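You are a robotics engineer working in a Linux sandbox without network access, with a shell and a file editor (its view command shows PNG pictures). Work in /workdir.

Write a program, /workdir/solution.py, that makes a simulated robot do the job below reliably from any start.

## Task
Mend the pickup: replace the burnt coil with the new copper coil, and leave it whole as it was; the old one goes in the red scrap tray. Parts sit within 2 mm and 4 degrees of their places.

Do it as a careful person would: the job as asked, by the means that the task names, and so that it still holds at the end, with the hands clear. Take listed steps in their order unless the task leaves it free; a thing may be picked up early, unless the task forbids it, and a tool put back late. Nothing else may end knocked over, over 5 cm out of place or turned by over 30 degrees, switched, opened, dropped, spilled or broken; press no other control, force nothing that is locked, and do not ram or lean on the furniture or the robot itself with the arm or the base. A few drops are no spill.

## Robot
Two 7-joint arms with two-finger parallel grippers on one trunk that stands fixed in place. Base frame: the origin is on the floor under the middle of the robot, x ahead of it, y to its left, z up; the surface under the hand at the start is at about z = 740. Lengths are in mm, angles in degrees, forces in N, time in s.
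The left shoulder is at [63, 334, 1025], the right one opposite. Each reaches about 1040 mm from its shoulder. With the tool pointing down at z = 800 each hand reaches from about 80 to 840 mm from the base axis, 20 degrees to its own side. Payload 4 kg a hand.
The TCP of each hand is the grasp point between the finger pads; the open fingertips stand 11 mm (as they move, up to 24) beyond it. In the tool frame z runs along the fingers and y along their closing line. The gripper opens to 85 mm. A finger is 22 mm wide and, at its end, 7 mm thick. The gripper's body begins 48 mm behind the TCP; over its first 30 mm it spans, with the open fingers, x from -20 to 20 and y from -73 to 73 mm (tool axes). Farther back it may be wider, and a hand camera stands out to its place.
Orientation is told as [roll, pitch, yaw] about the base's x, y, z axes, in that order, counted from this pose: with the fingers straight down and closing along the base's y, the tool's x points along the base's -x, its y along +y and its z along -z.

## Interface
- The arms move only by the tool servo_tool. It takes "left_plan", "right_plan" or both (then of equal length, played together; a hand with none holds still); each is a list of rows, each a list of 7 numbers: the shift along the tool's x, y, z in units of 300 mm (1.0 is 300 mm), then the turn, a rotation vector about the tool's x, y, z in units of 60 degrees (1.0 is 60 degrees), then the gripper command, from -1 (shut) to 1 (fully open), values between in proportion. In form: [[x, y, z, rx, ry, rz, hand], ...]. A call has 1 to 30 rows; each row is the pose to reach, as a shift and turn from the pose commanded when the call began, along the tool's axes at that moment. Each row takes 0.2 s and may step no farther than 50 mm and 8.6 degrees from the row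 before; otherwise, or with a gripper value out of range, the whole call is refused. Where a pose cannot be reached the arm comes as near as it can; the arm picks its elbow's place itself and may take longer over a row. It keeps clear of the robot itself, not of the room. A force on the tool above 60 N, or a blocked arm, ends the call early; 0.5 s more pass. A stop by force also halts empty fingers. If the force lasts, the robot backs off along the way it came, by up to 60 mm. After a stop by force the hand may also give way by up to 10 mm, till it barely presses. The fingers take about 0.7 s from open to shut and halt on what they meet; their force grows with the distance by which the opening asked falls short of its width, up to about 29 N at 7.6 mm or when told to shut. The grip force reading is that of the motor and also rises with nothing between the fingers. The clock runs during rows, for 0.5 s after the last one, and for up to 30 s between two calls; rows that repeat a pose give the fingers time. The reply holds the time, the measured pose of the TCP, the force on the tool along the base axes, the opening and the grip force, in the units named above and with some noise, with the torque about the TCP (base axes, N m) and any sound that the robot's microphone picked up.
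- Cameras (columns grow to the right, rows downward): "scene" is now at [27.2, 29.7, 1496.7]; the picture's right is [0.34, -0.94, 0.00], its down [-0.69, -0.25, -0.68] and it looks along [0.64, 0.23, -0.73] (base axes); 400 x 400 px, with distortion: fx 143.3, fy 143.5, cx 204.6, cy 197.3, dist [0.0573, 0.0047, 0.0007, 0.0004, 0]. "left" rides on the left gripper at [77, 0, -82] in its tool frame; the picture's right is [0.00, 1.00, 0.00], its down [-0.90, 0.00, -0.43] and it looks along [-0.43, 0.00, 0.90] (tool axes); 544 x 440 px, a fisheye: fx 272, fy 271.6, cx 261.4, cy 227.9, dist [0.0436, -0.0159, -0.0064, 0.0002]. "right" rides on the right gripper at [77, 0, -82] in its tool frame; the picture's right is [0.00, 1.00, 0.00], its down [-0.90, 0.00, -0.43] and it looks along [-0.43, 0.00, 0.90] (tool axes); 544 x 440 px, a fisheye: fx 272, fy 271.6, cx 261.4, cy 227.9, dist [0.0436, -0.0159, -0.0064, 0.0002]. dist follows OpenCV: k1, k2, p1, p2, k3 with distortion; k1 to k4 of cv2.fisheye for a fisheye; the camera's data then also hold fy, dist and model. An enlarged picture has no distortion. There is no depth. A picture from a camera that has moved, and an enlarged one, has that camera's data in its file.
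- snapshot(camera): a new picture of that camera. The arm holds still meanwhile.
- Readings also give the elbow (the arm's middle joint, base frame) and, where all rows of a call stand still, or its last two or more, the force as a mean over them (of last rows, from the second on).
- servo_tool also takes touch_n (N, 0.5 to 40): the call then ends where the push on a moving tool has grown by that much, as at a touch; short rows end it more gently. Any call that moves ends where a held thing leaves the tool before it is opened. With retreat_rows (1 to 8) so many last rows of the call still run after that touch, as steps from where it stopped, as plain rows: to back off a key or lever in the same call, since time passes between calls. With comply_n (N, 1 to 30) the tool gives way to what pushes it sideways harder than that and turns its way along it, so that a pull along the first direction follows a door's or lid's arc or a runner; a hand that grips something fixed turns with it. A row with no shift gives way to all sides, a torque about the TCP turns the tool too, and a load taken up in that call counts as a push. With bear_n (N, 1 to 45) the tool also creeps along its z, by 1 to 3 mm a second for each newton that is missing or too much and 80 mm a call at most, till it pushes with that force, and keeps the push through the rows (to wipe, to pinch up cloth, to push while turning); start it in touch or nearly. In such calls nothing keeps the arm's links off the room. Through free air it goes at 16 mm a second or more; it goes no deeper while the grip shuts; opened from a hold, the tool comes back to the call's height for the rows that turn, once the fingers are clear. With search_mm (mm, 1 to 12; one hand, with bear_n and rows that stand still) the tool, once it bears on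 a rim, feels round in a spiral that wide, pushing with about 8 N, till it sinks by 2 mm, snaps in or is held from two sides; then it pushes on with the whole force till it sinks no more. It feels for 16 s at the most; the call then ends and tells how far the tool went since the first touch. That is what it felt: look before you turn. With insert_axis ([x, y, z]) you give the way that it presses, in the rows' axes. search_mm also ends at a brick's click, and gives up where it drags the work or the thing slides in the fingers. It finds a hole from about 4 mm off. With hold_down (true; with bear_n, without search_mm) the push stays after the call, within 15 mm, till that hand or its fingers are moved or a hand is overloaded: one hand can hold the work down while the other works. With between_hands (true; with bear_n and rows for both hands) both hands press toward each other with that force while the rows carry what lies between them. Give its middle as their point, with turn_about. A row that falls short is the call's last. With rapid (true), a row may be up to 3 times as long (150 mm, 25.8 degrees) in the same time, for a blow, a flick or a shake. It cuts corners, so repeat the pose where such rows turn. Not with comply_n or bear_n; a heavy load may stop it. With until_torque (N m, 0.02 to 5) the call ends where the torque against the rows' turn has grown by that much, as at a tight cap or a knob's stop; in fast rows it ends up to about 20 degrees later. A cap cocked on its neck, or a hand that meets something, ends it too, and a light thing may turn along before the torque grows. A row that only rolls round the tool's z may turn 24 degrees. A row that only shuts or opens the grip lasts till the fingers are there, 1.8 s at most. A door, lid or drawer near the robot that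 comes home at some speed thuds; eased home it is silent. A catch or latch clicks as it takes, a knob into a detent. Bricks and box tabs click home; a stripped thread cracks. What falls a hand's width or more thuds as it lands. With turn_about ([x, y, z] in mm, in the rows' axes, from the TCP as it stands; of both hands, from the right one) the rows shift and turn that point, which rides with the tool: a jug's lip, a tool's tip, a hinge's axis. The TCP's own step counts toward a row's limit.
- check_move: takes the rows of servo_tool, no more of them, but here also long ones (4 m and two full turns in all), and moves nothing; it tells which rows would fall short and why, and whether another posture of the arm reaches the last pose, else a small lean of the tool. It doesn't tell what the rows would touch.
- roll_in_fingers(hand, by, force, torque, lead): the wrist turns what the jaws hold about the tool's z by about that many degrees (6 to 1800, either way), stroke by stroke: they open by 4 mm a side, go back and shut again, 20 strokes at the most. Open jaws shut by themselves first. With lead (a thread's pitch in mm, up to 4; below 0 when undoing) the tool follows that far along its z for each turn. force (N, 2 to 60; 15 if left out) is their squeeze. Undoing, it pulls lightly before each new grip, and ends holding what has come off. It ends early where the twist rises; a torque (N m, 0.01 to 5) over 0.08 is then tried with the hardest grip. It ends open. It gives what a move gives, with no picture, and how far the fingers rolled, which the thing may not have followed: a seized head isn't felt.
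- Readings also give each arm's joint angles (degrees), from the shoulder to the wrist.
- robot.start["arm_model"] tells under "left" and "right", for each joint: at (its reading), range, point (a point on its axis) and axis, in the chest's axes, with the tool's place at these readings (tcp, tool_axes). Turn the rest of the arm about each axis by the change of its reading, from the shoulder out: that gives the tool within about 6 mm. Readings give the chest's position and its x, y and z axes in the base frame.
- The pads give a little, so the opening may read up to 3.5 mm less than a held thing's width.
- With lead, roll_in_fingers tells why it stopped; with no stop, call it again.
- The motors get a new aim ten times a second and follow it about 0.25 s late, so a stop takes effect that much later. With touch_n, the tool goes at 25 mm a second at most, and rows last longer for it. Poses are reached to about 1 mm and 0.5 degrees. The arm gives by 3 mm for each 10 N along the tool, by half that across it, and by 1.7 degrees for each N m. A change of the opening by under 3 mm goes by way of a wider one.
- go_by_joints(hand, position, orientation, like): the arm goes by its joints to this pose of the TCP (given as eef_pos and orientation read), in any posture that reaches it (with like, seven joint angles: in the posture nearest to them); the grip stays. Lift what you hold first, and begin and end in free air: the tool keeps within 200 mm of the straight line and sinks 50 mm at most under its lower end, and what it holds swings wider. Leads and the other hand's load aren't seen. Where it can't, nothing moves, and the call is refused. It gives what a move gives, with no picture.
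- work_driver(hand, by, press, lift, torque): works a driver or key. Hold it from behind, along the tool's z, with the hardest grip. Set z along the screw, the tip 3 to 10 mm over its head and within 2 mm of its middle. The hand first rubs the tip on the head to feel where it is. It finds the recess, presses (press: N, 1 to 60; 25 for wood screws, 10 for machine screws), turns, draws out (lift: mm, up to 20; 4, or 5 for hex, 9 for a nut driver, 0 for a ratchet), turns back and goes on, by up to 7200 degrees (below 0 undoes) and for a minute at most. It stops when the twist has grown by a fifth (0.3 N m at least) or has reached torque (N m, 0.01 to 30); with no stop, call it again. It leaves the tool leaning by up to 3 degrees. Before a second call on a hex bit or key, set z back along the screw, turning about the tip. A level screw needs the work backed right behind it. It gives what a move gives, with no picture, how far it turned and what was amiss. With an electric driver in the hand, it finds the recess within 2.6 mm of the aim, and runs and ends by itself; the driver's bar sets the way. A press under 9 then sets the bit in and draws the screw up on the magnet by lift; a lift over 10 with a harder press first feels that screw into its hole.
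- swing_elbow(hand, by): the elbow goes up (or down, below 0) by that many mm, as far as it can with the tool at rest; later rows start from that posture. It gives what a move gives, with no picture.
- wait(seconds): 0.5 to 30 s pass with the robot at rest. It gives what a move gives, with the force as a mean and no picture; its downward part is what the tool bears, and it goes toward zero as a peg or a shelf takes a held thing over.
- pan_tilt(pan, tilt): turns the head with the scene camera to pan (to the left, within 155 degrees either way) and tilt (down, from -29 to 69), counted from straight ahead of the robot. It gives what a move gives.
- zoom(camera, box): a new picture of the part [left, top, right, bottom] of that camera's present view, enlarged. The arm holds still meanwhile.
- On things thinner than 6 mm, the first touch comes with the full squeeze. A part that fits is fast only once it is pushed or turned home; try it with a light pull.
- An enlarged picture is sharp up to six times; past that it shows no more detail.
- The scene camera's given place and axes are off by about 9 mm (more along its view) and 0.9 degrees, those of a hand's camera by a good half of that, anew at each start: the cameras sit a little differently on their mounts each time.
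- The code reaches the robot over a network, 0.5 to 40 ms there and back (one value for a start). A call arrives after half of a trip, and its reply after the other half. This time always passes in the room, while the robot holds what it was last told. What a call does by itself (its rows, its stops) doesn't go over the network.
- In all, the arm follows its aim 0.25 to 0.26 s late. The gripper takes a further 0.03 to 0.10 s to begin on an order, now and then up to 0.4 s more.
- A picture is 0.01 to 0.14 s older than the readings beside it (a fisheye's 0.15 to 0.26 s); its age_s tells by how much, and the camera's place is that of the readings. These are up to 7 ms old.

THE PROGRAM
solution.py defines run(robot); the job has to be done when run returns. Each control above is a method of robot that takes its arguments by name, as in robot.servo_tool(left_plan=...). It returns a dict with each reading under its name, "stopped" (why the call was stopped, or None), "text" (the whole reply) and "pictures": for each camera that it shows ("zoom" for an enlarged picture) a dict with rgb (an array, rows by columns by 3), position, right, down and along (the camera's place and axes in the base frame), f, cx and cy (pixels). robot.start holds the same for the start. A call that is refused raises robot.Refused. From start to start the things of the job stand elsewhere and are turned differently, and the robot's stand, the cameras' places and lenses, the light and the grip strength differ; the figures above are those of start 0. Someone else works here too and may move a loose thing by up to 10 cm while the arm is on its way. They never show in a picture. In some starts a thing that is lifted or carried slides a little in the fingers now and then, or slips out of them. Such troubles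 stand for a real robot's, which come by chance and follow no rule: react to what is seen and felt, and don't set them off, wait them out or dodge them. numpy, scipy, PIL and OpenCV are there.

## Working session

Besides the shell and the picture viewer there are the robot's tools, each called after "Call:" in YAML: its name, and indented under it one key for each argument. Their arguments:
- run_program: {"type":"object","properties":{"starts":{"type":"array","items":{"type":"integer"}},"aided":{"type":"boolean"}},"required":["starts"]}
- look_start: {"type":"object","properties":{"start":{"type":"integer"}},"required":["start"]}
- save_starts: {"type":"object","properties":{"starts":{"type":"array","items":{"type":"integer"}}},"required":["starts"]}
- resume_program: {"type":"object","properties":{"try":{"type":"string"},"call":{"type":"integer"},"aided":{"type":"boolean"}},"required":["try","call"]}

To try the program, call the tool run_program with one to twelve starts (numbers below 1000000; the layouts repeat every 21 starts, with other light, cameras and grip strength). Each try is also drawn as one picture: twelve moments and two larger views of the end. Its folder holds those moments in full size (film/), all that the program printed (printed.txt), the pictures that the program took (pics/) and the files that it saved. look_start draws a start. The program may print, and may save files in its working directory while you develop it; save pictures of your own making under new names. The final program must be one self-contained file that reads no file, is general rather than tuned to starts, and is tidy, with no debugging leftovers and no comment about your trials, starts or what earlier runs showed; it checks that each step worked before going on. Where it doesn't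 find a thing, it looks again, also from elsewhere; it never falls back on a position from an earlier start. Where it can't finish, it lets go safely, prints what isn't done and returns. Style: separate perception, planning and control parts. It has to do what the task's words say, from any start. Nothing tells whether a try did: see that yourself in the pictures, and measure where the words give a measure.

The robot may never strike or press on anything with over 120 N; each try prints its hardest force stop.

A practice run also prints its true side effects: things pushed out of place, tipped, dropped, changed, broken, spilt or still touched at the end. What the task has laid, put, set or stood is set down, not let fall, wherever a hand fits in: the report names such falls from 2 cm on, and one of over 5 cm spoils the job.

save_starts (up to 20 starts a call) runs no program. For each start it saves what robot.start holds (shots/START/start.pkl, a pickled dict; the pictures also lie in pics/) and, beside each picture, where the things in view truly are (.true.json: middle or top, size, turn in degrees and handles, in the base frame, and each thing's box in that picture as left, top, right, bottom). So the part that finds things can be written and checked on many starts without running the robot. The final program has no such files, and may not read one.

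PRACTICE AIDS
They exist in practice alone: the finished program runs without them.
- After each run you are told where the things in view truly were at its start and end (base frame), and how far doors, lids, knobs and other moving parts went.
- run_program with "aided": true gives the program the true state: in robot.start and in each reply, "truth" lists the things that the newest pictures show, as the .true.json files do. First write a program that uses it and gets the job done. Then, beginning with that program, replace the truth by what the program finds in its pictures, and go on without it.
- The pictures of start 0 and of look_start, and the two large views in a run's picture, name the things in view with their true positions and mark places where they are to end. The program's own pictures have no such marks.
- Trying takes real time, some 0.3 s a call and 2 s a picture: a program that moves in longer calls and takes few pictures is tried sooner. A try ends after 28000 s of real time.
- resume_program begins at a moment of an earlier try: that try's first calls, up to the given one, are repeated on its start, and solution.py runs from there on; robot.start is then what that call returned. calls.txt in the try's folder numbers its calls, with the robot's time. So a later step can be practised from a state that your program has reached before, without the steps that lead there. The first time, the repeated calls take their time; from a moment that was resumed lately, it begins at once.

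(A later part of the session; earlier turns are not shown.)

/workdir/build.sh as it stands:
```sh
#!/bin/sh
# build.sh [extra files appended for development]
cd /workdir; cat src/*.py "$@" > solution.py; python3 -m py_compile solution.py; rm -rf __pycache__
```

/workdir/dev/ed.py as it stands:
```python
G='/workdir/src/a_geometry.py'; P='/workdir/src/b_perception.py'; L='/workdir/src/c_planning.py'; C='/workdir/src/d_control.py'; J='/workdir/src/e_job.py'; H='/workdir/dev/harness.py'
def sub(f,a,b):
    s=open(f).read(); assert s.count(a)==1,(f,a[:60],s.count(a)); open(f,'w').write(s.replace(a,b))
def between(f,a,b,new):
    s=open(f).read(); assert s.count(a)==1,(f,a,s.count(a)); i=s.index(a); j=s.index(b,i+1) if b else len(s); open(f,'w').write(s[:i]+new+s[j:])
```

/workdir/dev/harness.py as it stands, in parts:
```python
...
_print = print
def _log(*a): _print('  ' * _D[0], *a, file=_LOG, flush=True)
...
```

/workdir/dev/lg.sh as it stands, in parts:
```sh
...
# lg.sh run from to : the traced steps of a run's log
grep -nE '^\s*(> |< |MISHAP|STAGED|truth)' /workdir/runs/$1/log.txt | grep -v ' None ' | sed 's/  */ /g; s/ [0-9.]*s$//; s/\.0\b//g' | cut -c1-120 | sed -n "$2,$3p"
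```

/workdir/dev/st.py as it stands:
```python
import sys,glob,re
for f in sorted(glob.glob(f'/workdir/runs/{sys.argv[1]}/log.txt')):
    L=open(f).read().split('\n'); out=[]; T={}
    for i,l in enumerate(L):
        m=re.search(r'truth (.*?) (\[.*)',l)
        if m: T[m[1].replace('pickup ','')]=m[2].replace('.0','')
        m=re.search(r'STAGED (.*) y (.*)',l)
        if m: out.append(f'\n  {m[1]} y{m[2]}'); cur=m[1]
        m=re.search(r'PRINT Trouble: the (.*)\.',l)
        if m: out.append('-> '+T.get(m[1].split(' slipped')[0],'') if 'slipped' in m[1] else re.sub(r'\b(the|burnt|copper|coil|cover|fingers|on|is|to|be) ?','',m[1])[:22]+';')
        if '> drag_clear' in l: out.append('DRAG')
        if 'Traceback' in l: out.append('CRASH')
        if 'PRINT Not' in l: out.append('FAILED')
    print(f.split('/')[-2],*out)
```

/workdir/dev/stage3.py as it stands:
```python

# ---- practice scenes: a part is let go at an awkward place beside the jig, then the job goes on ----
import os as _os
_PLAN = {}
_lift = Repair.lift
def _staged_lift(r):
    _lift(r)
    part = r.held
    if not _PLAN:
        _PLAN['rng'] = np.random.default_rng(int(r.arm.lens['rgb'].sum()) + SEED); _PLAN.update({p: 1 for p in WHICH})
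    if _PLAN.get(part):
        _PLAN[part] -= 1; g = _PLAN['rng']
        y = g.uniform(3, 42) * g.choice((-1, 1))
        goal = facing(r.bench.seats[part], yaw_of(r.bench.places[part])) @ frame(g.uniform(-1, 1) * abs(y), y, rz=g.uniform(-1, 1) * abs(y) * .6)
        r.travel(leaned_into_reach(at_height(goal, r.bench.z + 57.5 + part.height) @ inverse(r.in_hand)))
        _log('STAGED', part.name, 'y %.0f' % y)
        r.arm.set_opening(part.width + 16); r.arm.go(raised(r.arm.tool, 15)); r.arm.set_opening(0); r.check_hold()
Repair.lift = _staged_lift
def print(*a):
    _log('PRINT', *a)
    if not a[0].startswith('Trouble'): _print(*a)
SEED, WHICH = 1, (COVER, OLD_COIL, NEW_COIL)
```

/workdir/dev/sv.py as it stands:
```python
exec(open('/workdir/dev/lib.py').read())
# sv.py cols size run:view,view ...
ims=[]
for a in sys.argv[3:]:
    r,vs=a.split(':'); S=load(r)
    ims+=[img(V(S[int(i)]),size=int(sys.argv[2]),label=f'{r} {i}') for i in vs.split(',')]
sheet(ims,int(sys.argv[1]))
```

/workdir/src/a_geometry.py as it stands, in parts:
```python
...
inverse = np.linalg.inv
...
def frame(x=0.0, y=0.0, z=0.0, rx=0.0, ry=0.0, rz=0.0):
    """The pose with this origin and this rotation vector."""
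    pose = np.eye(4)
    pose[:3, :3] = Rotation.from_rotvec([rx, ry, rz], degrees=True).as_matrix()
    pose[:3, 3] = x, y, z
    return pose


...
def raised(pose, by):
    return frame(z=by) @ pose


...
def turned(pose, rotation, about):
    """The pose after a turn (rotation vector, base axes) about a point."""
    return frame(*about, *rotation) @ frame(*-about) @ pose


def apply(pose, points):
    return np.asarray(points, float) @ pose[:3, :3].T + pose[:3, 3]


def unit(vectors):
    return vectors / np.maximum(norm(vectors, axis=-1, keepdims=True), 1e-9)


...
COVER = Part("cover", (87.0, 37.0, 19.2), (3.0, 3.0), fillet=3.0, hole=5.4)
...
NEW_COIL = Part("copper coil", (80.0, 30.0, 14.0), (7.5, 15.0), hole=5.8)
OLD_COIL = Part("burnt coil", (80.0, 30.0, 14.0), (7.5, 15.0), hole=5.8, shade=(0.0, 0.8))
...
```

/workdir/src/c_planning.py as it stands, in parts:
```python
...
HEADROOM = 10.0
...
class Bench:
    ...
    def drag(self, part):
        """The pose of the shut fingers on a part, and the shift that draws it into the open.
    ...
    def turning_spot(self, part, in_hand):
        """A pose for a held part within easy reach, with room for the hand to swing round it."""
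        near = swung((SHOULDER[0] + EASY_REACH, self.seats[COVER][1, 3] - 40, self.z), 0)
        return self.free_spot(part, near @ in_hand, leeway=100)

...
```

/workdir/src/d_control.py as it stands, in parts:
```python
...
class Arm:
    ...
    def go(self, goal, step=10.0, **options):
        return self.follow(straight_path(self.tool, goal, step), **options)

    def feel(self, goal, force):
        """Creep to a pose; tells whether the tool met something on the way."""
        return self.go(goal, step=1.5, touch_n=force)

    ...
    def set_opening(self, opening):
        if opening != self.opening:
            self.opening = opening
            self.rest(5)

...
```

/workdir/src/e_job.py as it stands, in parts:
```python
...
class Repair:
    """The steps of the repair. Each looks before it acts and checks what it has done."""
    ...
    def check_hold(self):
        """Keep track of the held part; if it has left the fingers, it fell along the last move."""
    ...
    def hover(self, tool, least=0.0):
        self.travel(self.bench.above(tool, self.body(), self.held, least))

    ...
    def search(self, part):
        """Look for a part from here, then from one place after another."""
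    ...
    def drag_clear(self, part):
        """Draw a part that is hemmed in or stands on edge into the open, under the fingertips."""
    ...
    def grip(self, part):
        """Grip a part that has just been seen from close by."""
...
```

Call:
run_program:
  starts: [3]
  aided: true

```text
start 3: the program ran to its end; ended at 594 s after 353 calls; force stops 0; side effects: none; picture: runs/023_start3/film.png
truly, at the start (base frame, mm): copper coil middle [778.0, 337.0, 747.0], turned 49.0 degrees; pickup cover middle [705.0, 250.0, 780.0], turned -90.0 degrees; scrap top [632.0, 207.0, 744.0], turned -74.0 degrees; steel rule middle [520.0, 640.0, 940.0], turned 8.0 degrees; beaker of water middle [360.0, 670.0, 995.0], turned 0.0 degrees; masking tape middle [580.0, 730.0, 952.0], turned 0.0 degrees; red scrap tray middle [632.0, 207.0, 751.0], turned -74.0 degrees; brass thumb nut middle [610.0, 11.0, 745.0], turned -90.0 degrees; open-ended spanner middle [215.0, 621.0, 941.0], turned 5.0 degrees; brass thumb nut middle [610.0, -32.0, 745.0], turned -90.0 degrees; brass thumb nut middle [610.0, 54.0, 745.0], turned -90.0 degrees; tremolo spring middle [478.0, 755.0, 944.0], turned 75.0 degrees; brass thumb nut middle [610.0, -75.0, 745.0], turned -90.0 degrees; tremolo spring middle [460.0, 770.0, 944.0], turned 60.0 degrees; glass cleaning dish middle [370.0, 780.0, 958.0], turned 0.0 degrees; spacer middle [675.0, 11.0, 745.0], turned -90.0 degrees
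truly, at the end (base frame, mm): copper coil middle [705.0, 250.0, 777.0], turned -90.0 degrees; pickup cover middle [705.0, 250.0, 780.0], turned -90.0 degrees; burnt coil middle [629.0, 206.0, 751.0], turned 107.0 degrees; scrap top [628.0, 206.0, 744.0], turned -73.0 degrees; red scrap tray middle [628.0, 206.0, 751.0], turned -73.0 degrees; brass thumb nut middle [610.0, 54.0, 745.0], turned -90.0 degrees; spacer middle [675.0, 54.0, 745.0], turned -90.0 degrees; steel rule middle [520.0, 640.0, 940.0], turned 8.0 degrees; brass thumb nut middle [610.0, 11.0, 745.0], turned -90.0 degrees; spacer middle [675.0, 11.0, 745.0], turned -90.0 degrees; pickup leaflet middle [967.0, 328.0, 873.0], turned -91.0 degrees; brass thumb nut middle [610.0, -32.0, 745.0], turned -90.0 degrees; pedal base middle [640.0, -200.0, 768.0], turned -90.0 degrees; pedal shell middle [785.0, -14.0, 760.0], turned -93.0 degrees; masking tape middle [580.0, 730.0, 952.0], turned 0.0 degrees; beaker of water middle [360.0, 670.0, 995.0], turned 0.0 degrees
The pickup is mended.
```

```bash
cd /workdir; python3 dev/st.py '023*'; grep -nE '^\s*(> (drag|turn)|< drag|< find_str|MISHAP|STAGED)' runs/023_start3/log.txt | sed 's/  */ /g' | cut -c1-130;  n=$(grep -n '> turn_over' runs/023_start3/log.txt | head -1 | cut -d: -f1); sed -n "$n,+50p" runs/023_start3/log.txt | grep -E "truth|MISH" | sed 's/  */ /g; s/\.0\b//g; s/truth pickup cover//' | tr '\n' ';'
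```

```text
023_start3 
  cover y-16 -> [674, 278, 770] -86 89 DRAG DRAG DRAG DRAG cannot made out from c; DRAG DRAG 
  burnt coil y-26 -> [705, 250, 777] -90 0 -> [771, 260, 747] 51 0 
  copper coil y-12 -> [771, 260, 747] 51 0 lay upside down and ha;
56: STAGED cover y -16
61: MISHAP the cover slipped from the fingers
104: < find_strays ([669.0 260.0 758.7 | 0.0 0.0 90.0]) 0.0s
105: > drag_clear cover
106: < drag cover ([669.0 260.0 764.2 | 0.0 0.0 90.0], [3.55271368e-14 8.00000000e+01 0.0000000) 0.1s
150: < find_strays ([662.3 275.6 758.7 | 0.0 0.0 99.0]) 0.0s
151: > drag_clear cover
152: < drag cover ([662.3 275.6 764.2 | 0.0 0.0 99.0], [-12.47700466 79.02103742 0. ]) 0.1s
195: < find_strays ([658.0 284.0 758.7 | 0.0 0.0 90.0]) 0.0s
196: > drag_clear cover
197: < drag cover ([658.0 284.0 764.2 | 0.0 0.0 90.0], [12.5 21.65063509 0. ]) 0.1s
239: < find_strays ([668.5 275.3 758.7 | 0.0 0.0 87.3]) 0.0s
240: > drag_clear cover
241: < drag cover ([668.5 275.3 764.2 | 0.0 0.0 87.3], [ 3.80521159 79.90945104 0. ]) 0.1s
285: < find_strays ([676.4 352.9 758.7 | 0.0 0.0 86.2]) 0.0s
286: MISHAP the cover cannot be made out from close by
292: > drag_clear cover
293: < drag cover ([676.4 352.9 764.2 | 0.0 0.0 -93.8], [27.82498982 41.54238729 0. ]) 0.1s
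336: < find_strays ([700.7 389.2 758.7 | 0.0 0.0 81.1]) 0.0s
337: > drag_clear cover
338: < drag cover ([700.7 389.2 764.2 | 0.0 0.0 -98.9], [24.70030123 -3.85941952 0. ]) 0.1s
406: STAGED burnt coil y -26
410: MISHAP the burnt coil slipped from the fingers
483: MISHAP the copper coil slipped from the fingers
510: STAGED copper coil y -12
514: MISHAP the copper coil slipped from the fingers
584: > turn_over
627: MISHAP the cover lay upside down and had to be turned over
  [454, 266, 783] -90 179;  [442, 260, 781] -90 179;  [441, 260, 755] -90 179;  [441, 260, 750] -90 179;  [441, 260, 749] -90 180;  [443, 260, 794] -90 180;  [441, 255, 792] 95 88;  [442, 255, 784] 94 88;  [442, 253, 783] -90 90;  [442, 253, 783] 90 90;  [442, 253, 784] -26 90;  [442, 253, 792] 51 90;  [443, 260, 801] 90 0;  [442, 259, 772] 90 0;  [442, 259, 752] 90 0;  [441, 260, 749] 90 0; MISHAP the cover lay upside down and had to be turned over;
```

```bash
cd /workdir && sed -n '70,125p' runs/023_start3/log.txt | grep -E "view|truth|TOUCH" | sed 's/  */ /g; s/\.0\b//g' | cut -c1-110 | tr '\n' ';'; python3 dev/sv.py 3 400 '023_start3:10,11,12,13,15,17'
```

```text
 #36 zoom view 10; #37 snapshot view 11; #41 snapshot view 12; #42 zoom view 13; #44 snapshot view 14; #45 zoom view 15; #47 snapshot view 16; #48 zoom view 17; #50 snapshot view 18; #52 snapshot view 19; #54 snapshot view 20; truth pickup cover [665, 275, 765] -80 124; truth red scrap tray [630, 206, 751] -74 0; #57 servo 20 {'touch_n': 4} t 106 [670.7, 259.3, 810.9] [0, 0.1, 90.2] F [-1.1, 0.7, 0.7] w 0 TOUCH; truth pickup cover [666, 275, 764] -79 124; truth pickup cover [665, 276, 764] -78 128; #63 snapshot view 21; #67 snapshot view 22;
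```

View /tmp/m.png

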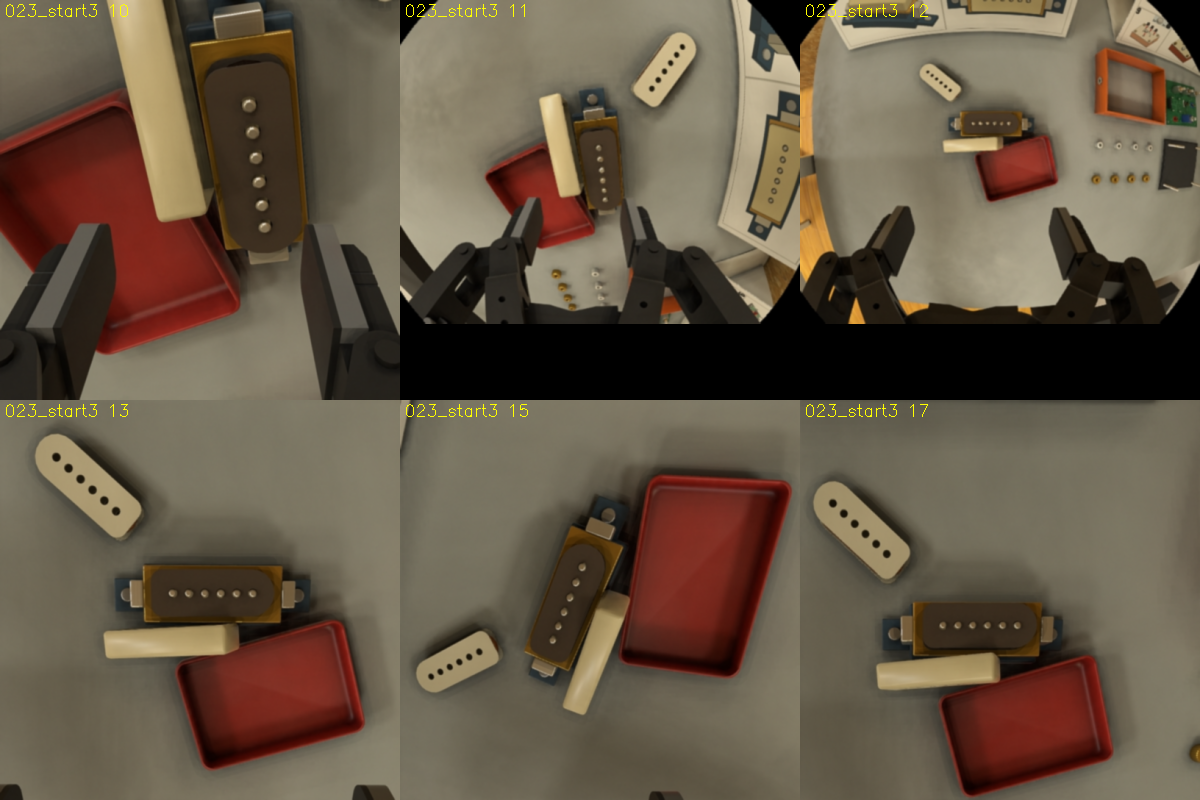

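Call:
run_program:
  starts: [0,5,7,9,11,13,16,18]
  aided: true

```text
start 0: the program ran to its end; ended at 383 s after 199 calls; force stops 0; side effects: none; picture: runs/024_start0/film.png
truly, at the start (base frame, mm): copper coil middle [624.0, 269.0, 747.0], turned 96.0 degrees; pickup cover middle [705.0, 250.0, 780.0], turned -90.0 degrees; scrap top [765.0, 400.0, 744.0], turned -90.0 degrees; steel rule middle [520.0, 640.0, 940.0], turned 8.0 degrees; beaker of water middle [360.0, 670.0, 995.0], turned 0.0 degrees; masking tape middle [580.0, 730.0, 952.0], turned 0.0 degrees; open-ended spanner middle [215.0, 621.0, 941.0], turned 5.0 degrees; tremolo spring middle [478.0, 755.0, 944.0], turned 75.0 degrees; red scrap tray middle [765.0, 400.0, 751.0], turned -90.0 degrees; brass thumb nut middle [610.0, 11.0, 745.0], turned -90.0 degrees; brass thumb nut middle [610.0, 54.0, 745.0], turned -90.0 degrees; brass thumb nut middle [610.0, -32.0, 745.0], turned -90.0 degrees; glass cleaning dish middle [370.0, 780.0, 958.0], turned 0.0 degrees; brass thumb nut middle [610.0, -75.0, 745.0], turned -90.0 degrees; spacer middle [675.0, 11.0, 745.0], turned -90.0 degrees; spacer middle [675.0, 54.0, 745.0], turned -90.0 degrees
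truly, at the end (base frame, mm): copper coil middle [705.0, 250.0, 777.0], turned -90.0 degrees; pickup cover middle [705.0, 250.0, 780.0], turned -90.0 degrees; burnt coil middle [766.0, 399.0, 751.0], turned -90.0 degrees; scrap top [765.0, 400.0, 744.0], turned -90.0 degrees; red scrap tray middle [765.0, 400.0, 751.0], turned -90.0 degrees; brass thumb nut middle [610.0, 54.0, 745.0], turned -90.0 degrees; spacer middle [675.0, 54.0, 745.0], turned -90.0 degrees; steel rule middle [520.0, 640.0, 940.0], turned 8.0 degrees; pickup leaflet middle [946.0, 326.0, 873.0], turned -93.0 degrees; brass thumb nut middle [610.0, 11.0, 745.0], turned -90.0 degrees; spacer middle [675.0, 11.0, 745.0], turned -90.0 degrees; brass thumb nut middle [610.0, -32.0, 745.0], turned -90.0 degrees; spacer middle [675.0, -32.0, 745.0], turned -90.0 degrees; pedal base middle [640.0, -200.0, 768.0], turned -90.0 degrees; pedal shell middle [785.0, -14.0, 760.0], turned -93.0 degrees; masking tape middle [580.0, 730.0, 952.0], turned 0.0 degrees
The pickup is mended.

start 5: the program ran to its end; ended at 745 s after 415 calls; force stops 0; side effects: none; picture: runs/024_start5/film.png
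truly, at the start (base frame, mm): copper coil middle [769.0, 258.0, 747.0], turned 84.0 degrees; pickup cover middle [705.0, 250.0, 780.0], turned -90.0 degrees; scrap top [684.0, 386.0, 744.0], turned -21.0 degrees; steel rule middle [520.0, 640.0, 940.0], turned 8.0 degrees; beaker of water middle [360.0, 670.0, 995.0], turned 0.0 degrees; masking tape middle [580.0, 730.0, 952.0], turned 0.0 degrees; tremolo spring middle [478.0, 755.0, 944.0], turned 75.0 degrees; tremolo spring middle [460.0, 770.0, 944.0], turned 60.0 degrees; glass cleaning dish middle [370.0, 780.0, 958.0], turned 0.0 degrees; red scrap tray middle [684.0, 386.0, 751.0], turned -21.0 degrees; spare potentiometer middle [562.0, 840.0, 955.0], turned 0.0 degrees; sanding block middle [480.0, 860.0, 955.0], turned 30.0 degrees; brass thumb nut middle [610.0, 11.0, 745.0], turned -90.0 degrees; brass thumb nut middle [610.0, -32.0, 745.0], turned -90.0 degrees; brass thumb nut middle [610.0, 54.0, 745.0], turned -90.0 degrees; brass thumb nut middle [610.0, -75.0, 745.0], turned -90.0 degrees
truly, at the end (base frame, mm): copper coil middle [705.0, 250.0, 777.0], turned -90.0 degrees; pickup cover middle [705.0, 250.0, 780.0], turned -90.0 degrees; burnt coil middle [684.0, 387.0, 751.0], turned -21.0 degrees; scrap top [684.0, 386.0, 744.0], turned -21.0 degrees; red scrap tray middle [684.0, 386.0, 751.0], turned -21.0 degrees; brass thumb nut middle [610.0, 54.0, 745.0], turned -90.0 degrees; steel rule middle [520.0, 640.0, 940.0], turned 8.0 degrees; brass thumb nut middle [610.0, 11.0, 745.0], turned -90.0 degrees; pickup leaflet middle [969.0, 346.0, 873.0], turned -95.0 degrees; brass thumb nut middle [610.0, -32.0, 745.0], turned -90.0 degrees; pedal base middle [640.0, -200.0, 768.0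], turned -90.0 degrees; pedal shell middle [785.0, -14.0, 760.0], turned -93.0 degrees; masking tape middle [580.0, 730.0, 952.0], turned 0.0 degrees; brass thumb nut middle [610.0, -75.0, 745.0], turned -90.0 degrees
The pickup is mended.

start 7: the program ran to its end; ended at 375 s after 205 calls; force stops 0; side effects: none; picture: runs/024_start7/film.png
truly, at the start (base frame, mm): copper coil middle [650.0, 383.0, 747.0], turned 133.0 degrees; pickup cover middle [755.0, 200.0, 780.0], turned -90.0 degrees; scrap top [653.0, 173.0, 744.0], turned -38.0 degrees; steel rule middle [570.0, 590.0, 940.0], turned 8.0 degrees; beaker of water middle [410.0, 620.0, 995.0], turned 0.0 degrees; masking tape middle [630.0, 680.0, 952.0], turned 0.0 degrees; tremolo spring middle [528.0, 705.0, 944.0], turned 75.0 degrees; tremolo spring middle [510.0, 720.0, 944.0], turned 60.0 degrees; open-ended spanner middle [265.0, 571.0, 941.0], turned 5.0 degrees; glass cleaning dish middle [420.0, 730.0, 958.0], turned 0.0 degrees; spare potentiometer middle [612.0, 790.0, 955.0], turned 0.0 degrees; sanding block middle [530.0, 810.0, 955.0], turned 30.0 degrees; brass thumb nut middle [660.0, -82.0, 745.0], turned -90.0 degrees; brass thumb nut middle [660.0, -39.0, 745.0], turned -90.0 degrees; brass thumb nut middle [660.0, -125.0, 745.0], turned -90.0 degrees; brass thumb nut middle [660.0, 4.0, 745.0], turned -90.0 degrees
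truly, at the end (base frame, mm): copper coil middle [755.0, 200.0, 777.0], turned -90.0 degrees; pickup cover middle [755.0, 200.0, 780.0], turned -90.0 degrees; burnt coil middle [651.0, 171.0, 751.0], turned -37.0 degrees; scrap top [651.0, 171.0, 744.0], turned -39.0 degrees; red scrap tray middle [651.0, 171.0, 751.0], turned -39.0 degrees; steel rule middle [570.0, 590.0, 940.0], turned 8.0 degrees; beaker of water middle [410.0, 620.0, 995.0], turned 0.0 degrees; brass thumb nut middle [660.0, 4.0, 745.0], turned -90.0 degrees; masking tape middle [630.0, 680.0, 952.0], turned 0.0 degrees; spacer middle [725.0, 4.0, 745.0], turned -90.0 degrees; brass thumb nut middle [660.0, -39.0, 745.0], turned -90.0 degrees; pickup leaflet middle [1000.0, 334.0, 873.0], turned -90.0 degrees; open-ended spanner middle [265.0, 571.0, 941.0], turned 5.0 degrees
The pickup is mended.

start 9: the program ran to its end; ended at 319 s after 178 calls; force stops 0; side effects: none; picture: runs/024_start9/film.png
truly, at the start (base frame, mm): copper coil middle [572.0, 248.0, 747.0], turned 139.0 degrees; pickup cover middle [705.0, 250.0, 780.0], turned -90.0 degrees; scrap top [718.0, 403.0, 744.0], turned -168.0 degrees; beaker of water middle [360.0, 670.0, 995.0], turned 0.0 degrees; steel rule middle [520.0, 640.0, 940.0], turned 8.0 degrees; brass thumb nut middle [610.0, -32.0, 745.0], turned -90.0 degrees; brass thumb nut middle [610.0, 11.0, 745.0], turned -90.0 degrees; brass thumb nut middle [610.0, -75.0, 745.0], turned -90.0 degrees; brass thumb nut middle [610.0, 54.0, 745.0], turned -90.0 degrees; open-ended spanner middle [215.0, 621.0, 941.0], turned 5.0 degrees; spacer middle [675.0, -32.0, 745.0], turned -90.0 degrees; spacer middle [675.0, 11.0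, 745.0], turned -90.0 degrees; spacer middle [675.0, -75.0, 745.0], turned -90.0 degrees; spacer middle [675.0, 54.0, 745.0], turned -90.0 degrees; pedal base middle [640.0, -200.0, 768.0], turned -90.0 degrees; tremolo spring middle [478.0, 755.0, 944.0], turned 75.0 degrees
truly, at the end (base frame, mm): copper coil middle [705.0, 250.0, 777.0], turned -90.0 degrees; pickup cover middle [705.0, 250.0, 780.0], turned -90.0 degrees; burnt coil middle [716.0, 403.0, 751.0], turned 12.0 degrees; scrap top [718.0, 403.0, 744.0], turned -168.0 degrees; red scrap tray middle [718.0, 403.0, 751.0], turned -168.0 degrees; brass thumb nut middle [610.0, 54.0, 745.0], turned -90.0 degrees; spacer middle [675.0, 54.0, 745.0], turned -90.0 degrees; steel rule middle [520.0, 640.0, 940.0], turned 8.0 degrees; brass thumb nut middle [610.0, 11.0, 745.0], turned -90.0 degrees; spacer middle [675.0, 11.0, 745.0], turned -90.0 degrees; pickup leaflet middle [957.0, 375.0, 873.0], turned -97.0 degrees; brass thumb nut middle [610.0, -32.0, 745.0], turned -90.0 degrees; spacer middle [675.0, -32.0, 745.0], turned -90.0 degrees; pedal base middle [640.0, -200.0, 768.0], turned -90.0 degrees; pedal shell middle [785.0, -14.0, 760.0], turned -93.0 degrees; masking tape middle [580.0, 730.0, 952.0], turned 0.0 degrees
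The pickup is mended.

start 11: the program ran to its end; ended at 453 s after 251 calls; force stops 0; side effects: none; picture: runs/024_start11/film.png
truly, at the start (base frame, mm): copper coil middle [677.0, 249.0, 747.0], turned -33.0 degrees; pickup cover middle [755.0, 250.0, 780.0], turned -90.0 degrees; scrap top [672.0, 439.0, 744.0], turned -24.0 degrees; steel rule middle [570.0, 640.0, 940.0], turned 8.0 degrees; beaker of water middle [410.0, 670.0, 995.0], turned 0.0 degrees; open-ended spanner middle [265.0, 621.0, 941.0], turned 5.0 degrees; tremolo spring middle [528.0, 755.0, 944.0], turned 75.0 degrees; red scrap tray middle [672.0, 439.0, 751.0], turned -24.0 degrees; masking tape middle [630.0, 730.0, 952.0], turned 0.0 degrees; tremolo spring middle [510.0, 770.0, 944.0], turned 60.0 degrees; glass cleaning dish middle [420.0, 780.0, 958.0], turned 0.0 degrees; brass thumb nut middle [660.0, -32.0, 745.0], turned -90.0 degrees; brass thumb nut middle [660.0, 11.0, 745.0], turned -90.0 degrees; brass thumb nut middle [660.0, -75.0, 745.0], turned -90.0 degrees; brass thumb nut middle [660.0, 54.0, 745.0], turned -90.0 degrees
truly, at the end (base frame, mm): copper coil middle [755.0, 250.0, 777.0], turned -90.0 degrees; pickup cover middle [755.0, 250.0, 780.0], turned -90.0 degrees; burnt coil middle [672.0, 439.0, 751.0], turned -24.0 degrees; scrap top [672.0, 439.0, 744.0], turned -24.0 degrees; red scrap tray middle [672.0, 439.0, 751.0], turned -24.0 degrees; steel rule middle [570.0, 640.0, 940.0], turned 8.0 degrees; brass thumb nut middle [660.0, 54.0, 745.0], turned -90.0 degrees; spacer middle [725.0, 54.0, 745.0], turned -90.0 degrees; pickup leaflet middle [935.0, 349.0, 873.0], turned -92.0 degrees; brass thumb nut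 middle [660.0, 11.0, 745.0], turned -90.0 degrees; spacer middle [725.0, 11.0, 745.0], turned -90.0 degrees; brass thumb nut middle [660.0, -32.0, 745.0], turned -90.0 degrees; beaker of water middle [410.0, 670.0, 995.0], turned 0.0 degrees; masking tape middle [630.0, 730.0, 952.0], turned 0.0 degrees; pedal base middle [690.0, -200.0, 768.0], turned -90.0 degrees; brass thumb nut middle [660.0, -75.0, 745.0], turned -90.0 degrees
The pickup is mended.

start 13: the program ran to its end; ended at 590 s after 337 calls; force stops 0; side effects: none; picture: runs/024_start13/film.png
truly, at the start (base frame, mm): copper coil middle [494.0, 388.0, 747.0], turned -14.0 degrees; pickup cover middle [705.0, 250.0, 780.0], turned -90.0 degrees; scrap top [782.0, 319.0, 744.0], turned -85.0 degrees; steel rule middle [520.0, 640.0, 940.0], turned 8.0 degrees; beaker of water middle [360.0, 670.0, 995.0], turned 0.0 degrees; open-ended spanner middle [215.0, 621.0, 941.0], turned 5.0 degrees; masking tape middle [580.0, 730.0, 952.0], turned 0.0 degrees; brass thumb nut middle [610.0, 11.0, 745.0], turned -90.0 degrees; brass thumb nut middle [610.0, -32.0, 745.0], turned -90.0 degrees; tremolo spring middle [478.0, 755.0, 944.0], turned 75.0 degrees; brass thumb nut middle [610.0, 54.0, 745.0], turned -90.0 degrees; brass thumb nut middle [610.0, -75.0, 745.0], turned -90.0 degrees; tremolo spring middle [460.0, 770.0, 944.0], turned 60.0 degrees; spacer middle [675.0, 11.0, 745.0], turned -90.0 degrees; spacer middle [675.0, -32.0, 745.0], turned -90.0 degrees; spacer middle [675.0, 54.0, 745.0], turned -90.0 degrees
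truly, at the end (base frame, mm): copper coil middle [705.0, 250.0, 777.0], turned -90.0 degrees; pickup cover middle [705.0, 250.0, 780.0], turned -90.0 degrees; burnt coil middle [789.0, 322.0, 751.0], turned -79.0 degrees; scrap top [789.0, 321.0, 744.0], turned -80.0 degrees; red scrap tray middle [789.0, 321.0, 751.0], turned -80.0 degrees; brass thumb nut middle [610.0, 54.0, 745.0], turned -90.0 degrees; spacer middle [675.0, 54.0, 745.0], turned -90.0 degrees; steel rule middle [520.0, 640.0, 940.0], turned 8.0 degrees; brass thumb nut middle [610.0, 11.0, 745.0], turned -90.0 degrees; spacer middle [675.0, 11.0, 745.0], turned -90.0 degrees; pickup leaflet middle [958.0, 307.0, 873.0], turned -92.0 degrees; brass thumb nut middle [610.0, -32.0, 745.0], turned -90.0 degrees; spacer middle [675.0, -32.0, 745.0], turned -90.0 degrees; pedal base middle [640.0, -200.0, 768.0], turned -90.0 degrees; pedal shell middle [785.0, -14.0, 760.0], turned -93.0 degrees; masking tape middle [580.0, 730.0, 952.0], turned 0.0 degrees
The pickup is mended.

start 16: the program ran to its end; ended at 350 s after 199 calls; force stops 0; side effects: none; picture: runs/024_start16/film.png
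truly, at the start (base frame, mm): copper coil middle [545.0, 303.0, 747.0], turned -93.0 degrees; pickup cover middle [655.0, 300.0, 780.0], turned -90.0 degrees; scrap top [715.0, 450.0, 744.0], turned -90.0 degrees; steel rule middle [470.0, 690.0, 940.0], turned 8.0 degrees; masking tape middle [530.0, 780.0, 952.0], turned 0.0 degrees; beaker of water middle [310.0, 720.0, 995.0], turned 0.0 degrees; tremolo spring middle [428.0, 805.0, 944.0], turned 75.0 degrees; tremolo spring middle [410.0, 820.0, 944.0], turned 60.0 degrees; brass thumb nut middle [560.0, 61.0, 745.0], turned -90.0 degrees; brass thumb nut middle [560.0, 18.0, 745.0], turned -90.0 degrees; brass thumb nut middle [560.0, 104.0, 745.0], turned -90.0 degrees; brass thumb nut middle [560.0, -25.0, 745.0], turned -90.0 degrees; glass cleaning dish middle [320.0, 830.0, 958.0], turned 0.0 degrees; spare potentiometer middle [512.0, 890.0, 955.0], turned 0.0 degrees; red scrap tray middle [715.0, 450.0, 751.0], turned -90.0 degrees; spacer middle [625.0, 61.0, 745.0], turned -90.0 degrees
truly, at the end (base frame, mm): copper coil middle [655.0, 300.0, 777.0], turned -90.0 degrees; pickup cover middle [655.0, 300.0, 780.0], turned -90.0 degrees; burnt coil middle [715.0, 449.0, 751.0], turned 90.0 degrees; scrap top [715.0, 450.0, 744.0], turned -90.0 degrees; red scrap tray middle [715.0, 450.0, 751.0], turned -90.0 degrees; spacer middle [625.0, 104.0, 745.0], turned -90.0 degrees; brass thumb nut middle [560.0, 104.0, 745.0], turned -90.0 degrees; pickup leaflet middle [879.0, 408.0, 873.0], turned -90.0 degrees; spacer middle [625.0, 61.0, 745.0], turned -90.0 degrees; brass thumb nut middle [560.0, 61.0, 745.0], turned -90.0 degrees; spacer middle [625.0, 18.0, 745.0], turned -90.0 degrees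; brass thumb nut middle [560.0, 18.0, 745.0], turned -90.0 degrees; pedal shell middle [735.0, 36.0, 760.0], turned -93.0 degrees; spacer middle [625.0, -25.0, 745.0], turned -90.0 degrees; brass thumb nut middle [560.0, -25.0, 745.0], turned -90.0 degrees; pedal base middle [590.0, -150.0, 768.0], turned -90.0 degrees
The pickup is mended.

start 18: the program ran to its end; ended at 369 s after 188 calls; force stops 0; side effects: none; picture: runs/024_start18/film.png
truly, at the start (base frame, mm): copper coil middle [604.0, 288.0, 747.0], turned 89.0 degrees; pickup cover middle [655.0, 300.0, 780.0], turned -90.0 degrees; scrap top [715.0, 450.0, 744.0], turned -90.0 degrees; steel rule middle [470.0, 690.0, 940.0], turned 8.0 degrees; masking tape middle [530.0, 780.0, 952.0], turned 0.0 degrees; beaker of water middle [310.0, 720.0, 995.0], turned 0.0 degrees; tremolo spring middle [428.0, 805.0, 944.0], turned 75.0 degrees; tremolo spring middle [410.0, 820.0, 944.0], turned 60.0 degrees; red scrap tray middle [715.0, 450.0, 751.0], turned -90.0 degrees; brass thumb nut middle [560.0, 18.0, 745.0], turned -90.0 degrees; brass thumb nut middle [560.0, 61.0, 745.0], turned -90.0 degrees; brass thumb nut middle [560.0, -25.0, 745.0], turned -90.0 degrees; spare potentiometer middle [512.0, 890.0, 955.0], turned 0.0 degrees; brass thumb nut middle [560.0, 104.0, 745.0], turned -90.0 degrees; glass cleaning dish middle [320.0, 830.0, 958.0], turned 0.0 degrees; spare potentiometer middle [551.0, 922.0, 955.0], turned 70.0 degrees
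truly, at the end (base frame, mm): copper coil middle [655.0, 300.0, 777.0], turned -90.0 degrees; pickup cover middle [655.0, 300.0, 780.0], turned -90.0 degrees; burnt coil middle [715.0, 449.0, 751.0], turned 89.0 degrees; scrap top [715.0, 450.0, 744.0], turned -90.0 degrees; red scrap tray middle [715.0, 450.0, 751.0], turned -90.0 degrees; spacer middle [625.0, 104.0, 745.0], turned -90.0 degrees; brass thumb nut middle [560.0, 104.0, 745.0], turned -90.0 degrees; spacer middle [625.0, 61.0, 745.0], turned -90.0 degrees; brass thumb nut middle [560.0, 61.0, 745.0], turned -90.0 degrees; pickup leaflet middle [926.0, 308.0, 873.0], turned -88.0 degrees; brass thumb nut middle [560.0, 18.0, 745.0], turned -90.0 degrees; pedal shell middle [735.0, 36.0, 760.0], turned -93.0 degrees; brass thumb nut middle [560.0, -25.0, 745.0], turned -90.0 degrees; pedal base middle [590.0, -150.0, 768.0], turned -90.0 degrees; steel rule middle [470.0, 690.0, 940.0], turned 8.0 degrees
The pickup is mended.
```

```bash
cd /workdir; python3 dev/st.py '024*'; for d in runs/024*; do echo $d $(grep "truth copper coil" $d/log.txt | tail -1) $(grep "truth pickup cover" $d/log.txt | tail -1) $(grep "truth burnt" $d/log.txt | tail -1) | sed 's/truth//g; s/\.0\b//g'; done; rm -rf dev/src_v2; cp -r src dev/src_v2
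```

```text
024_start0 
  cover y18 -> [660, 266, 756] -87 158 DRAG do not fit side ; DRAG do not fit side ; 
  burnt coil y23 -> [780, 237, 747] -100 180 
  copper coil y-36 -> [779, 212, 747] 100 180 lay upside down and ha;
024_start11 
  cover y8 -> [717, 257, 761] -87 154 DRAG do not fit side ; DRAG do not fit side ; did not come down wher; 
  burnt coil y34 -> [812, 252, 747] -94 180 
  copper coil y-34 -> [647, 184, 747] -107 0 lay upside down and ha;
024_start13 
  cover y8 -> [734, 238, 773] -82 70 DRAG DRAG DRAG DRAG cannot made out from c; 
  burnt coil y20 -> [705, 250, 777] -90 0 DRAG do not fit side ; scrap tray was not whe; 
  copper coil y38 -> [494, 388, 747] -14 0 DRAG do not fit side ; lay upside down and ha;
024_start16 
  cover y-23 -> [744, 298, 749] -93 180 
  burnt coil y-16 -> [547, 276, 761] -70 0 
  copper coil y-5 -> [595, 315, 755] -138 90 DRAG lay upside down and ha;
024_start18 
  cover y-10 -> [560, 297, 749] -102 180 
  burnt coil y-12 -> [605, 294, 761] -88 180 
  copper coil y-41 -> [710, 311, 747] 68 0 lay upside down and ha;
024_start5 
  cover y18 -> [757, 280, 763] -108 180 
  burnt coil y-23 -> [705, 250, 777] -90 0 DRAG DRAG DRAG DRAG cannot made out from c; DRAG DRAG DRAG DRAG DRAG cannot made out from c; -> [705, 250, 777] -90 0 
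  copper coil y12 -> [643, 290, 747] 76 180 DRAG do not fit side ; -> [637, 247, 747] -8 180 lay upside down and ha;
024_start7 
  cover y9 -> [705, 213, 764] -72 158 
  burnt coil y21 -> [756, 200, 777] -90 0 
  copper coil y12 -> [650, 383, 747] 133 0 DRAG lay upside down and ha;
024_start9 
  cover y18 -> [797, 220, 749] -85 180 
  burnt coil y-37 -> [588, 228, 761] -67 0 
  copper coil y-25 -> [761, 250, 747] 43 0 lay upside down and ha;
runs/024_start0  copper coil [705, 250, 777] -90 180  pickup cover [705, 250, 780] -90 0  burnt coil [766, 399, 751] -90 180
runs/024_start11  copper coil [755, 250, 777] -90 0  pickup cover [755, 250, 780] -90 0  burnt coil [672, 439, 751] -24 180
runs/024_start13  copper coil [705, 250, 777] -90 0  pickup cover [705, 250, 780] -90 0  burnt coil [789, 322, 751] -79 0
runs/024_start16  copper coil [655, 300, 777] -90 0  pickup cover [655, 300, 780] -90 0  burnt coil [715, 449, 751] 90 0
runs/024_start18  copper coil [655, 300, 777] -90 0  pickup cover [655, 300, 780] -90 0  burnt coil [715, 449, 751] 89 180
runs/024_start5  copper coil [705, 250, 777] -90 180  pickup cover [705, 250, 780] -90 0  burnt coil [684, 387, 751] -21 180
runs/024_start7  copper coil [755, 200, 777] -90 180  pickup cover [755, 200, 780] -90 0  burnt coil [651, 171, 751] -37 0
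runs/024_start9  copper coil [705, 250, 777] -90 0  pickup cover [705, 250, 780] -90 0  burnt coil [716, 403, 751] 12 0
```

```bash
cd /workdir && f(){ grep -nE "^\s*(< drag|< find_strays \(\[|MISHAP|STAGED|truth $2|< find_part $3 \[)" runs/$1/log.txt | sed 's/  */ /g; s/ [0-9.]*s$//; s/\.0\b//g; s/\([0-9]\.[0-9]\)[0-9]*/\1/g' | cut -c1-100; }; f 024_start5 burnt "burnt coil" | sed -n 6,60p; echo; grep -n -B14 "did not come down" runs/024_start11/log.txt | head -16 | sed 's/  */ /g; s/\.0\b//g' | cut -c1-130; echo; grep -n "find_tray\|truth red" runs/024_start13/log.txt | sed 's/  */ /g; s/\.0\b//g' | cut -c1-100 | tail -22
```

```text
176: < find_part burnt coil [601.9 287.5 736.2 | -0 -0 72.7] o0.6 h0.8
184: < find_strays ([745.1 352.6 754.8 | 0 0 69.4], [653.7 247.9 754.8 | 0 0 140.4])
186: < drag burnt coil ([653.7 247.9 763.8 | 0 0 140.4], [-13.2 -78.8 0. ])
232: < find_part burnt coil [645.8 178 757.3 | 89.8 -1.7 131.4] o0.7 h0.8
234: < drag burnt coil ([640.5 173.4 763.8 | 0 0 131.4], [-18.7 -16.5 0. ])
284: < find_strays ([621.1 154.1 754.8 | 0 0 132.4])
286: < drag burnt coil ([621.1 154.1 763.8 | 0 0 132.4], [-18.4 -16.8 0. ])
302: < find_part burnt coil [601.4 289.9 733 | -19.8 -3.8 72.3] o0.6 h0.9
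318: < find_part burnt coil [608.8 142.5 754.5 | -90 -0 -47.6] o0.9 h0.9
320: < drag burnt coil ([603.6 137.8 763.8 | 0 0 132.4], [-18.4 -16.8 0. ])
353: < find_part burnt coil [591 125.5 754 | -90.1 -0.1 -47.5] o0.9 h0.9
354: MISHAP the burnt coil cannot be made out from close by
361: < drag burnt coil ([585.9 120.8 763.8 | 0 0 132.5], [-18.4 -16.8 0. ])
389: < find_part burnt coil [572.5 106.7 751.2 | -84.9 -1.2 -46.6] o0.9 h0.9
391: < drag burnt coil ([567.5 101.9 763.8 | 0 0 133.4], [-18.1 -17.1 0. ])
407: < find_part burnt coil [598 277.2 757 | -0 -0 -106.8] o0.7 h0.7
419: < find_part burnt coil [554 88.6 749.9 | -84.9 -3.4 -45.4] o0.9 h0.9
421: < drag burnt coil ([549.1 83.7 763.8 | 0 0 134.6], [ -6.6 -24.0 0. ])
437: < find_part burnt coil [597.7 277.5 756.3 | -0 -0 -106.9] o0.6 h0.8
448: < find_part burnt coil [550.4 67 750.5 | -84 -0.8 -47] o0.9 h0.9
450: < drag burnt coil ([545.3 62.2 763.8 | 0 0 133], [-18.2 -17.0 0. ])
467: < find_part burnt coil [598.8 281 749.9 | -0 -0 -106.7] o0.6 h0.9
478: < find_part burnt coil [541.2 57.2 750.4 | -84.6 -1.6 -46.1] o0.8 h1.0
480: < drag burnt coil ([536.2 52.4 763.8 | 0 0 133.9], [-18.0 -17.3 0. ])
490: < find_part burnt coil [533.1 53.8 753.6 | 0 -0 -45.5] o0.8 h0.9
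491: MISHAP the burnt coil cannot be made out from close by
513: MISHAP the burnt coil slipped from the fingers
532: < find_part burnt coil [601.2 196.7 756.8 | 0 -0 -41.5] o0.9 h0.7
581: STAGED copper coil y 12
585: truth burnt coil [684, 387, 751] -21 180
588: MISHAP the copper coil slipped from the fingers
615: < drag copper coil ([643.2 289.7 763.8 | 0 0 -103.9], [ 6.9 -24.0 0. ])
628: MISHAP the fingers do not fit beside the copper coil
653: MISHAP the copper coil slipped from the fingers
776: MISHAP the cover lay upside down and had to be turned over

191- < find_in_fingers cover [682.9 313.7 789.5 | 3.6 10 80.6] o0.94 h0.61 0.1s
192- in hand [-0.4 -0.1 -6.9 | 0.7 0.5 179.6]
193- > put_by
194- #95 servo 11 t 191.1 [603, 338.8, 797.8] [0.3, 0.4, -99.2] F [-0.2, -0.3, -0.2] w 36.8
195- truth pickup cover [603, 339, 782] -99 179
196- #96 snapshot view 27
197- < find_tray [673.4 438.8 762.1 | 0 0 155.4] o0.68 h1.00 0.1s
198- < find_part copper coil None 0.0s
199- > lay_down [602 340 759.3 | 0 0 80.6]
200- #97 zoom view 28
201- < find_in_fingers cover [603.1 339.5 791.2 | 0.5 0.8 80.5] o0.78 h0.82 0.1s
202- in hand [-0.6 -0 -6.6 | 0.8 1.2 179.7]
203- #98 servo 9 {'touch_n': 3} t 193.2 [602, 339.4, 779.7] [1.1, 0.9, -99.2] F [-0.6, 0.7, 0.6] w 36.8 TOUCH
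204- truth pickup cover [602, 340, 763] -99 180
205: MISHAP the cover did not come down where it should
206: PRINT Trouble: the cover did not come down where it should.

6: truth red scrap tray [782, 319, 751] -85 0
34: < find_tray [784 320.7 761.1 | 0 0 96.2] o0.83 h1.00 0.1s
101: < find_tray [782.7 320.5 761.1 | 0 0 95.7] o0.93 h1.00 0.0s
109: truth red scrap tray [784, 320, 751] -84 0
148: < find_tray None 0.0s
151: < find_tray None 0.0s
202: < find_tray None 0.0s
249: < find_tray None 0.0s
294: < find_tray None 0.0s
394: < find_tray None 0.1s
398: < find_tray [791.5 322.4 761.1 | 0 0 101.4] o0.59 h1.00 0.1s
412: < find_tray [791.8 322.5 761.1 | 0 0 101.1] o0.53 h1.00 0.1s
438: < find_tray [789.4 321.9 761.1 | 0 0 100.7] o0.54 h1.00 0.1s
568: truth red scrap tray [789, 321, 751] -80 0
```

```bash
cd /workdir && cat > /tmp/e.py <<'E'
exec(open('/workdir/dev/ed.py').read())
between(J,'    def drag_clear(self, part):','    def grip(self, part):','''    def drag_clear(self, part):
        """Draw a part into the open under the fingertips, or from behind tip it off its edge."""
        tool, shift = self.bench.drag(part)
        place = self.bench.places[part]
        self.hover(tool, least=part.width + 2 * HEADROOM)
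        self.arm.set_opening(0)
        if self.arm.feel(tool, force=4):
            pressing = raised(self.arm.tool, -2)
            marks = [pressing, frame(*shift) @ pressing]
            if abs(unit(shift) @ place[:3, 2]) > 0.8:
                behind = frame(*-24 * unit(shift)) @ pressing
                marks = map(raised, (pressing, behind, behind, marks[1]), (8, 8, -2, -2))
            for mark in marks:
                self.arm.go(mark, step=4, touch_n=12)
            self.bench.places[part] = frame(*shift) @ place
        self.hover(self.arm.tool, least=40)
        self.arm.set_opening(part.width + 14)
        self.search(part)

''')
E
python3 /tmp/e.py; cat > dev/stage4.py <<'E'

# ---- practice scenes: each part is stood on edge on free bench, then the job goes on ----
_PLAN = {COVER: 1, OLD_COIL: 1, NEW_COIL: 1}
_lift = Repair.lift
def _staged_lift(r):
    _lift(r)
    part = r.held
    if _PLAN.get(part):
        _PLAN[part] -= 1
        g = np.random.default_rng(int(r.arm.lens['rgb'].sum()) + int(part.height))
        spot = r.bench.turning_spot(part, r.in_hand)
        tool = spot @ frame(rz=g.uniform(-30, 30)) @ inverse(r.in_hand)
        r.hover(tool, least=30)
        here = r.arm.tool; axis = here[:3, 0] * -np.sign(here[1, 0])
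        r.arm.go(raised(turned(here, 50 * axis, apply(here, (0, 0, 20))), 0), step=5, touch_n=8)
        _log('STAGED', part.name, 'y 0')
        r.arm.set_opening(part.width + 16); r.arm.go(raised(r.arm.tool, 40)); r.arm.go(raised(here, 30)); r.arm.set_opening(0); r.check_hold()
Repair.lift = _staged_lift
def print(*a):
    _log('PRINT', *a)
    if not a[0].startswith('Trouble'): _print(*a)
E
./build.sh dev/harness.py dev/stage3.py
```

```text
(no output)
```

Call:
run_program:
  starts: [5]
  aided: true

```text
start 5: the program ran to its end; ended at 375 s after 195 calls; force stops 0; side effects: none; picture: runs/025_start5/film.png
truly, at the start (base frame, mm): copper coil middle [769.0, 258.0, 747.0], turned 84.0 degrees; pickup cover middle [705.0, 250.0, 780.0], turned -90.0 degrees; scrap top [684.0, 386.0, 744.0], turned -21.0 degrees; steel rule middle [520.0, 640.0, 940.0], turned 8.0 degrees; beaker of water middle [360.0, 670.0, 995.0], turned 0.0 degrees; masking tape middle [580.0, 730.0, 952.0], turned 0.0 degrees; tremolo spring middle [478.0, 755.0, 944.0], turned 75.0 degrees; tremolo spring middle [460.0, 770.0, 944.0], turned 60.0 degrees; glass cleaning dish middle [370.0, 780.0, 958.0], turned 0.0 degrees; red scrap tray middle [684.0, 386.0, 751.0], turned -21.0 degrees; spare potentiometer middle [562.0, 840.0, 955.0], turned 0.0 degrees; sanding block middle [480.0, 860.0, 955.0], turned 30.0 degrees; brass thumb nut middle [610.0, 11.0, 745.0], turned -90.0 degrees; brass thumb nut middle [610.0, -32.0, 745.0], turned -90.0 degrees; brass thumb nut middle [610.0, 54.0, 745.0], turned -90.0 degrees; brass thumb nut middle [610.0, -75.0, 745.0], turned -90.0 degrees
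truly, at the end (base frame, mm): copper coil middle [705.0, 250.0, 777.0], turned -90.0 degrees; pickup cover middle [705.0, 250.0, 780.0], turned -90.0 degrees; burnt coil middle [685.0, 386.0, 751.0], turned 158.0 degrees; scrap top [684.0, 386.0, 744.0], turned -21.0 degrees; red scrap tray middle [684.0, 386.0, 751.0], turned -21.0 degrees; brass thumb nut middle [610.0, 54.0, 745.0], turned -90.0 degrees; spacer middle [675.0, 54.0, 745.0], turned -90.0 degrees; steel rule middle [520.0, 640.0, 940.0], turned 8.0 degrees; brass thumb nut middle [610.0, 11.0, 745.0], turned -90.0 degrees; spacer middle [675.0, 11.0, 745.0], turned -90.0 degrees; pickup leaflet middle [969.0, 346.0, 873.0], turned -95.0 degrees; brass thumb nut middle [610.0, -32.0, 745.0], turned -90.0 degrees; spacer middle [675.0, -32.0, 745.0], turned -90.0 degrees; pedal base middle [640.0, -200.0, 768.0], turned -90.0 degrees; pedal shell middle [785.0, -14.0, 760.0], turned -93.0 degrees; masking tape middle [580.0, 730.0, 952.0], turned 0.0 degrees
The pickup is mended.
```

```bash
cd /workdir && python3 dev/st.py '025*'; sed -i 's/r.hover(tool, least=30)/r.hover(tool, least=20)/; s/50 \* axis/58 * axis/' dev/stage4.py; ./build.sh dev/harness.py dev/stage4.py
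```

```text
025_start5 
  cover y18 -> [763, 266, 763] -111 180 
  burnt coil y-23 -> [705, 250, 777] -90 0 
  copper coil y12 -> [769, 258, 747] 84 0 lay upside down and ha;
```

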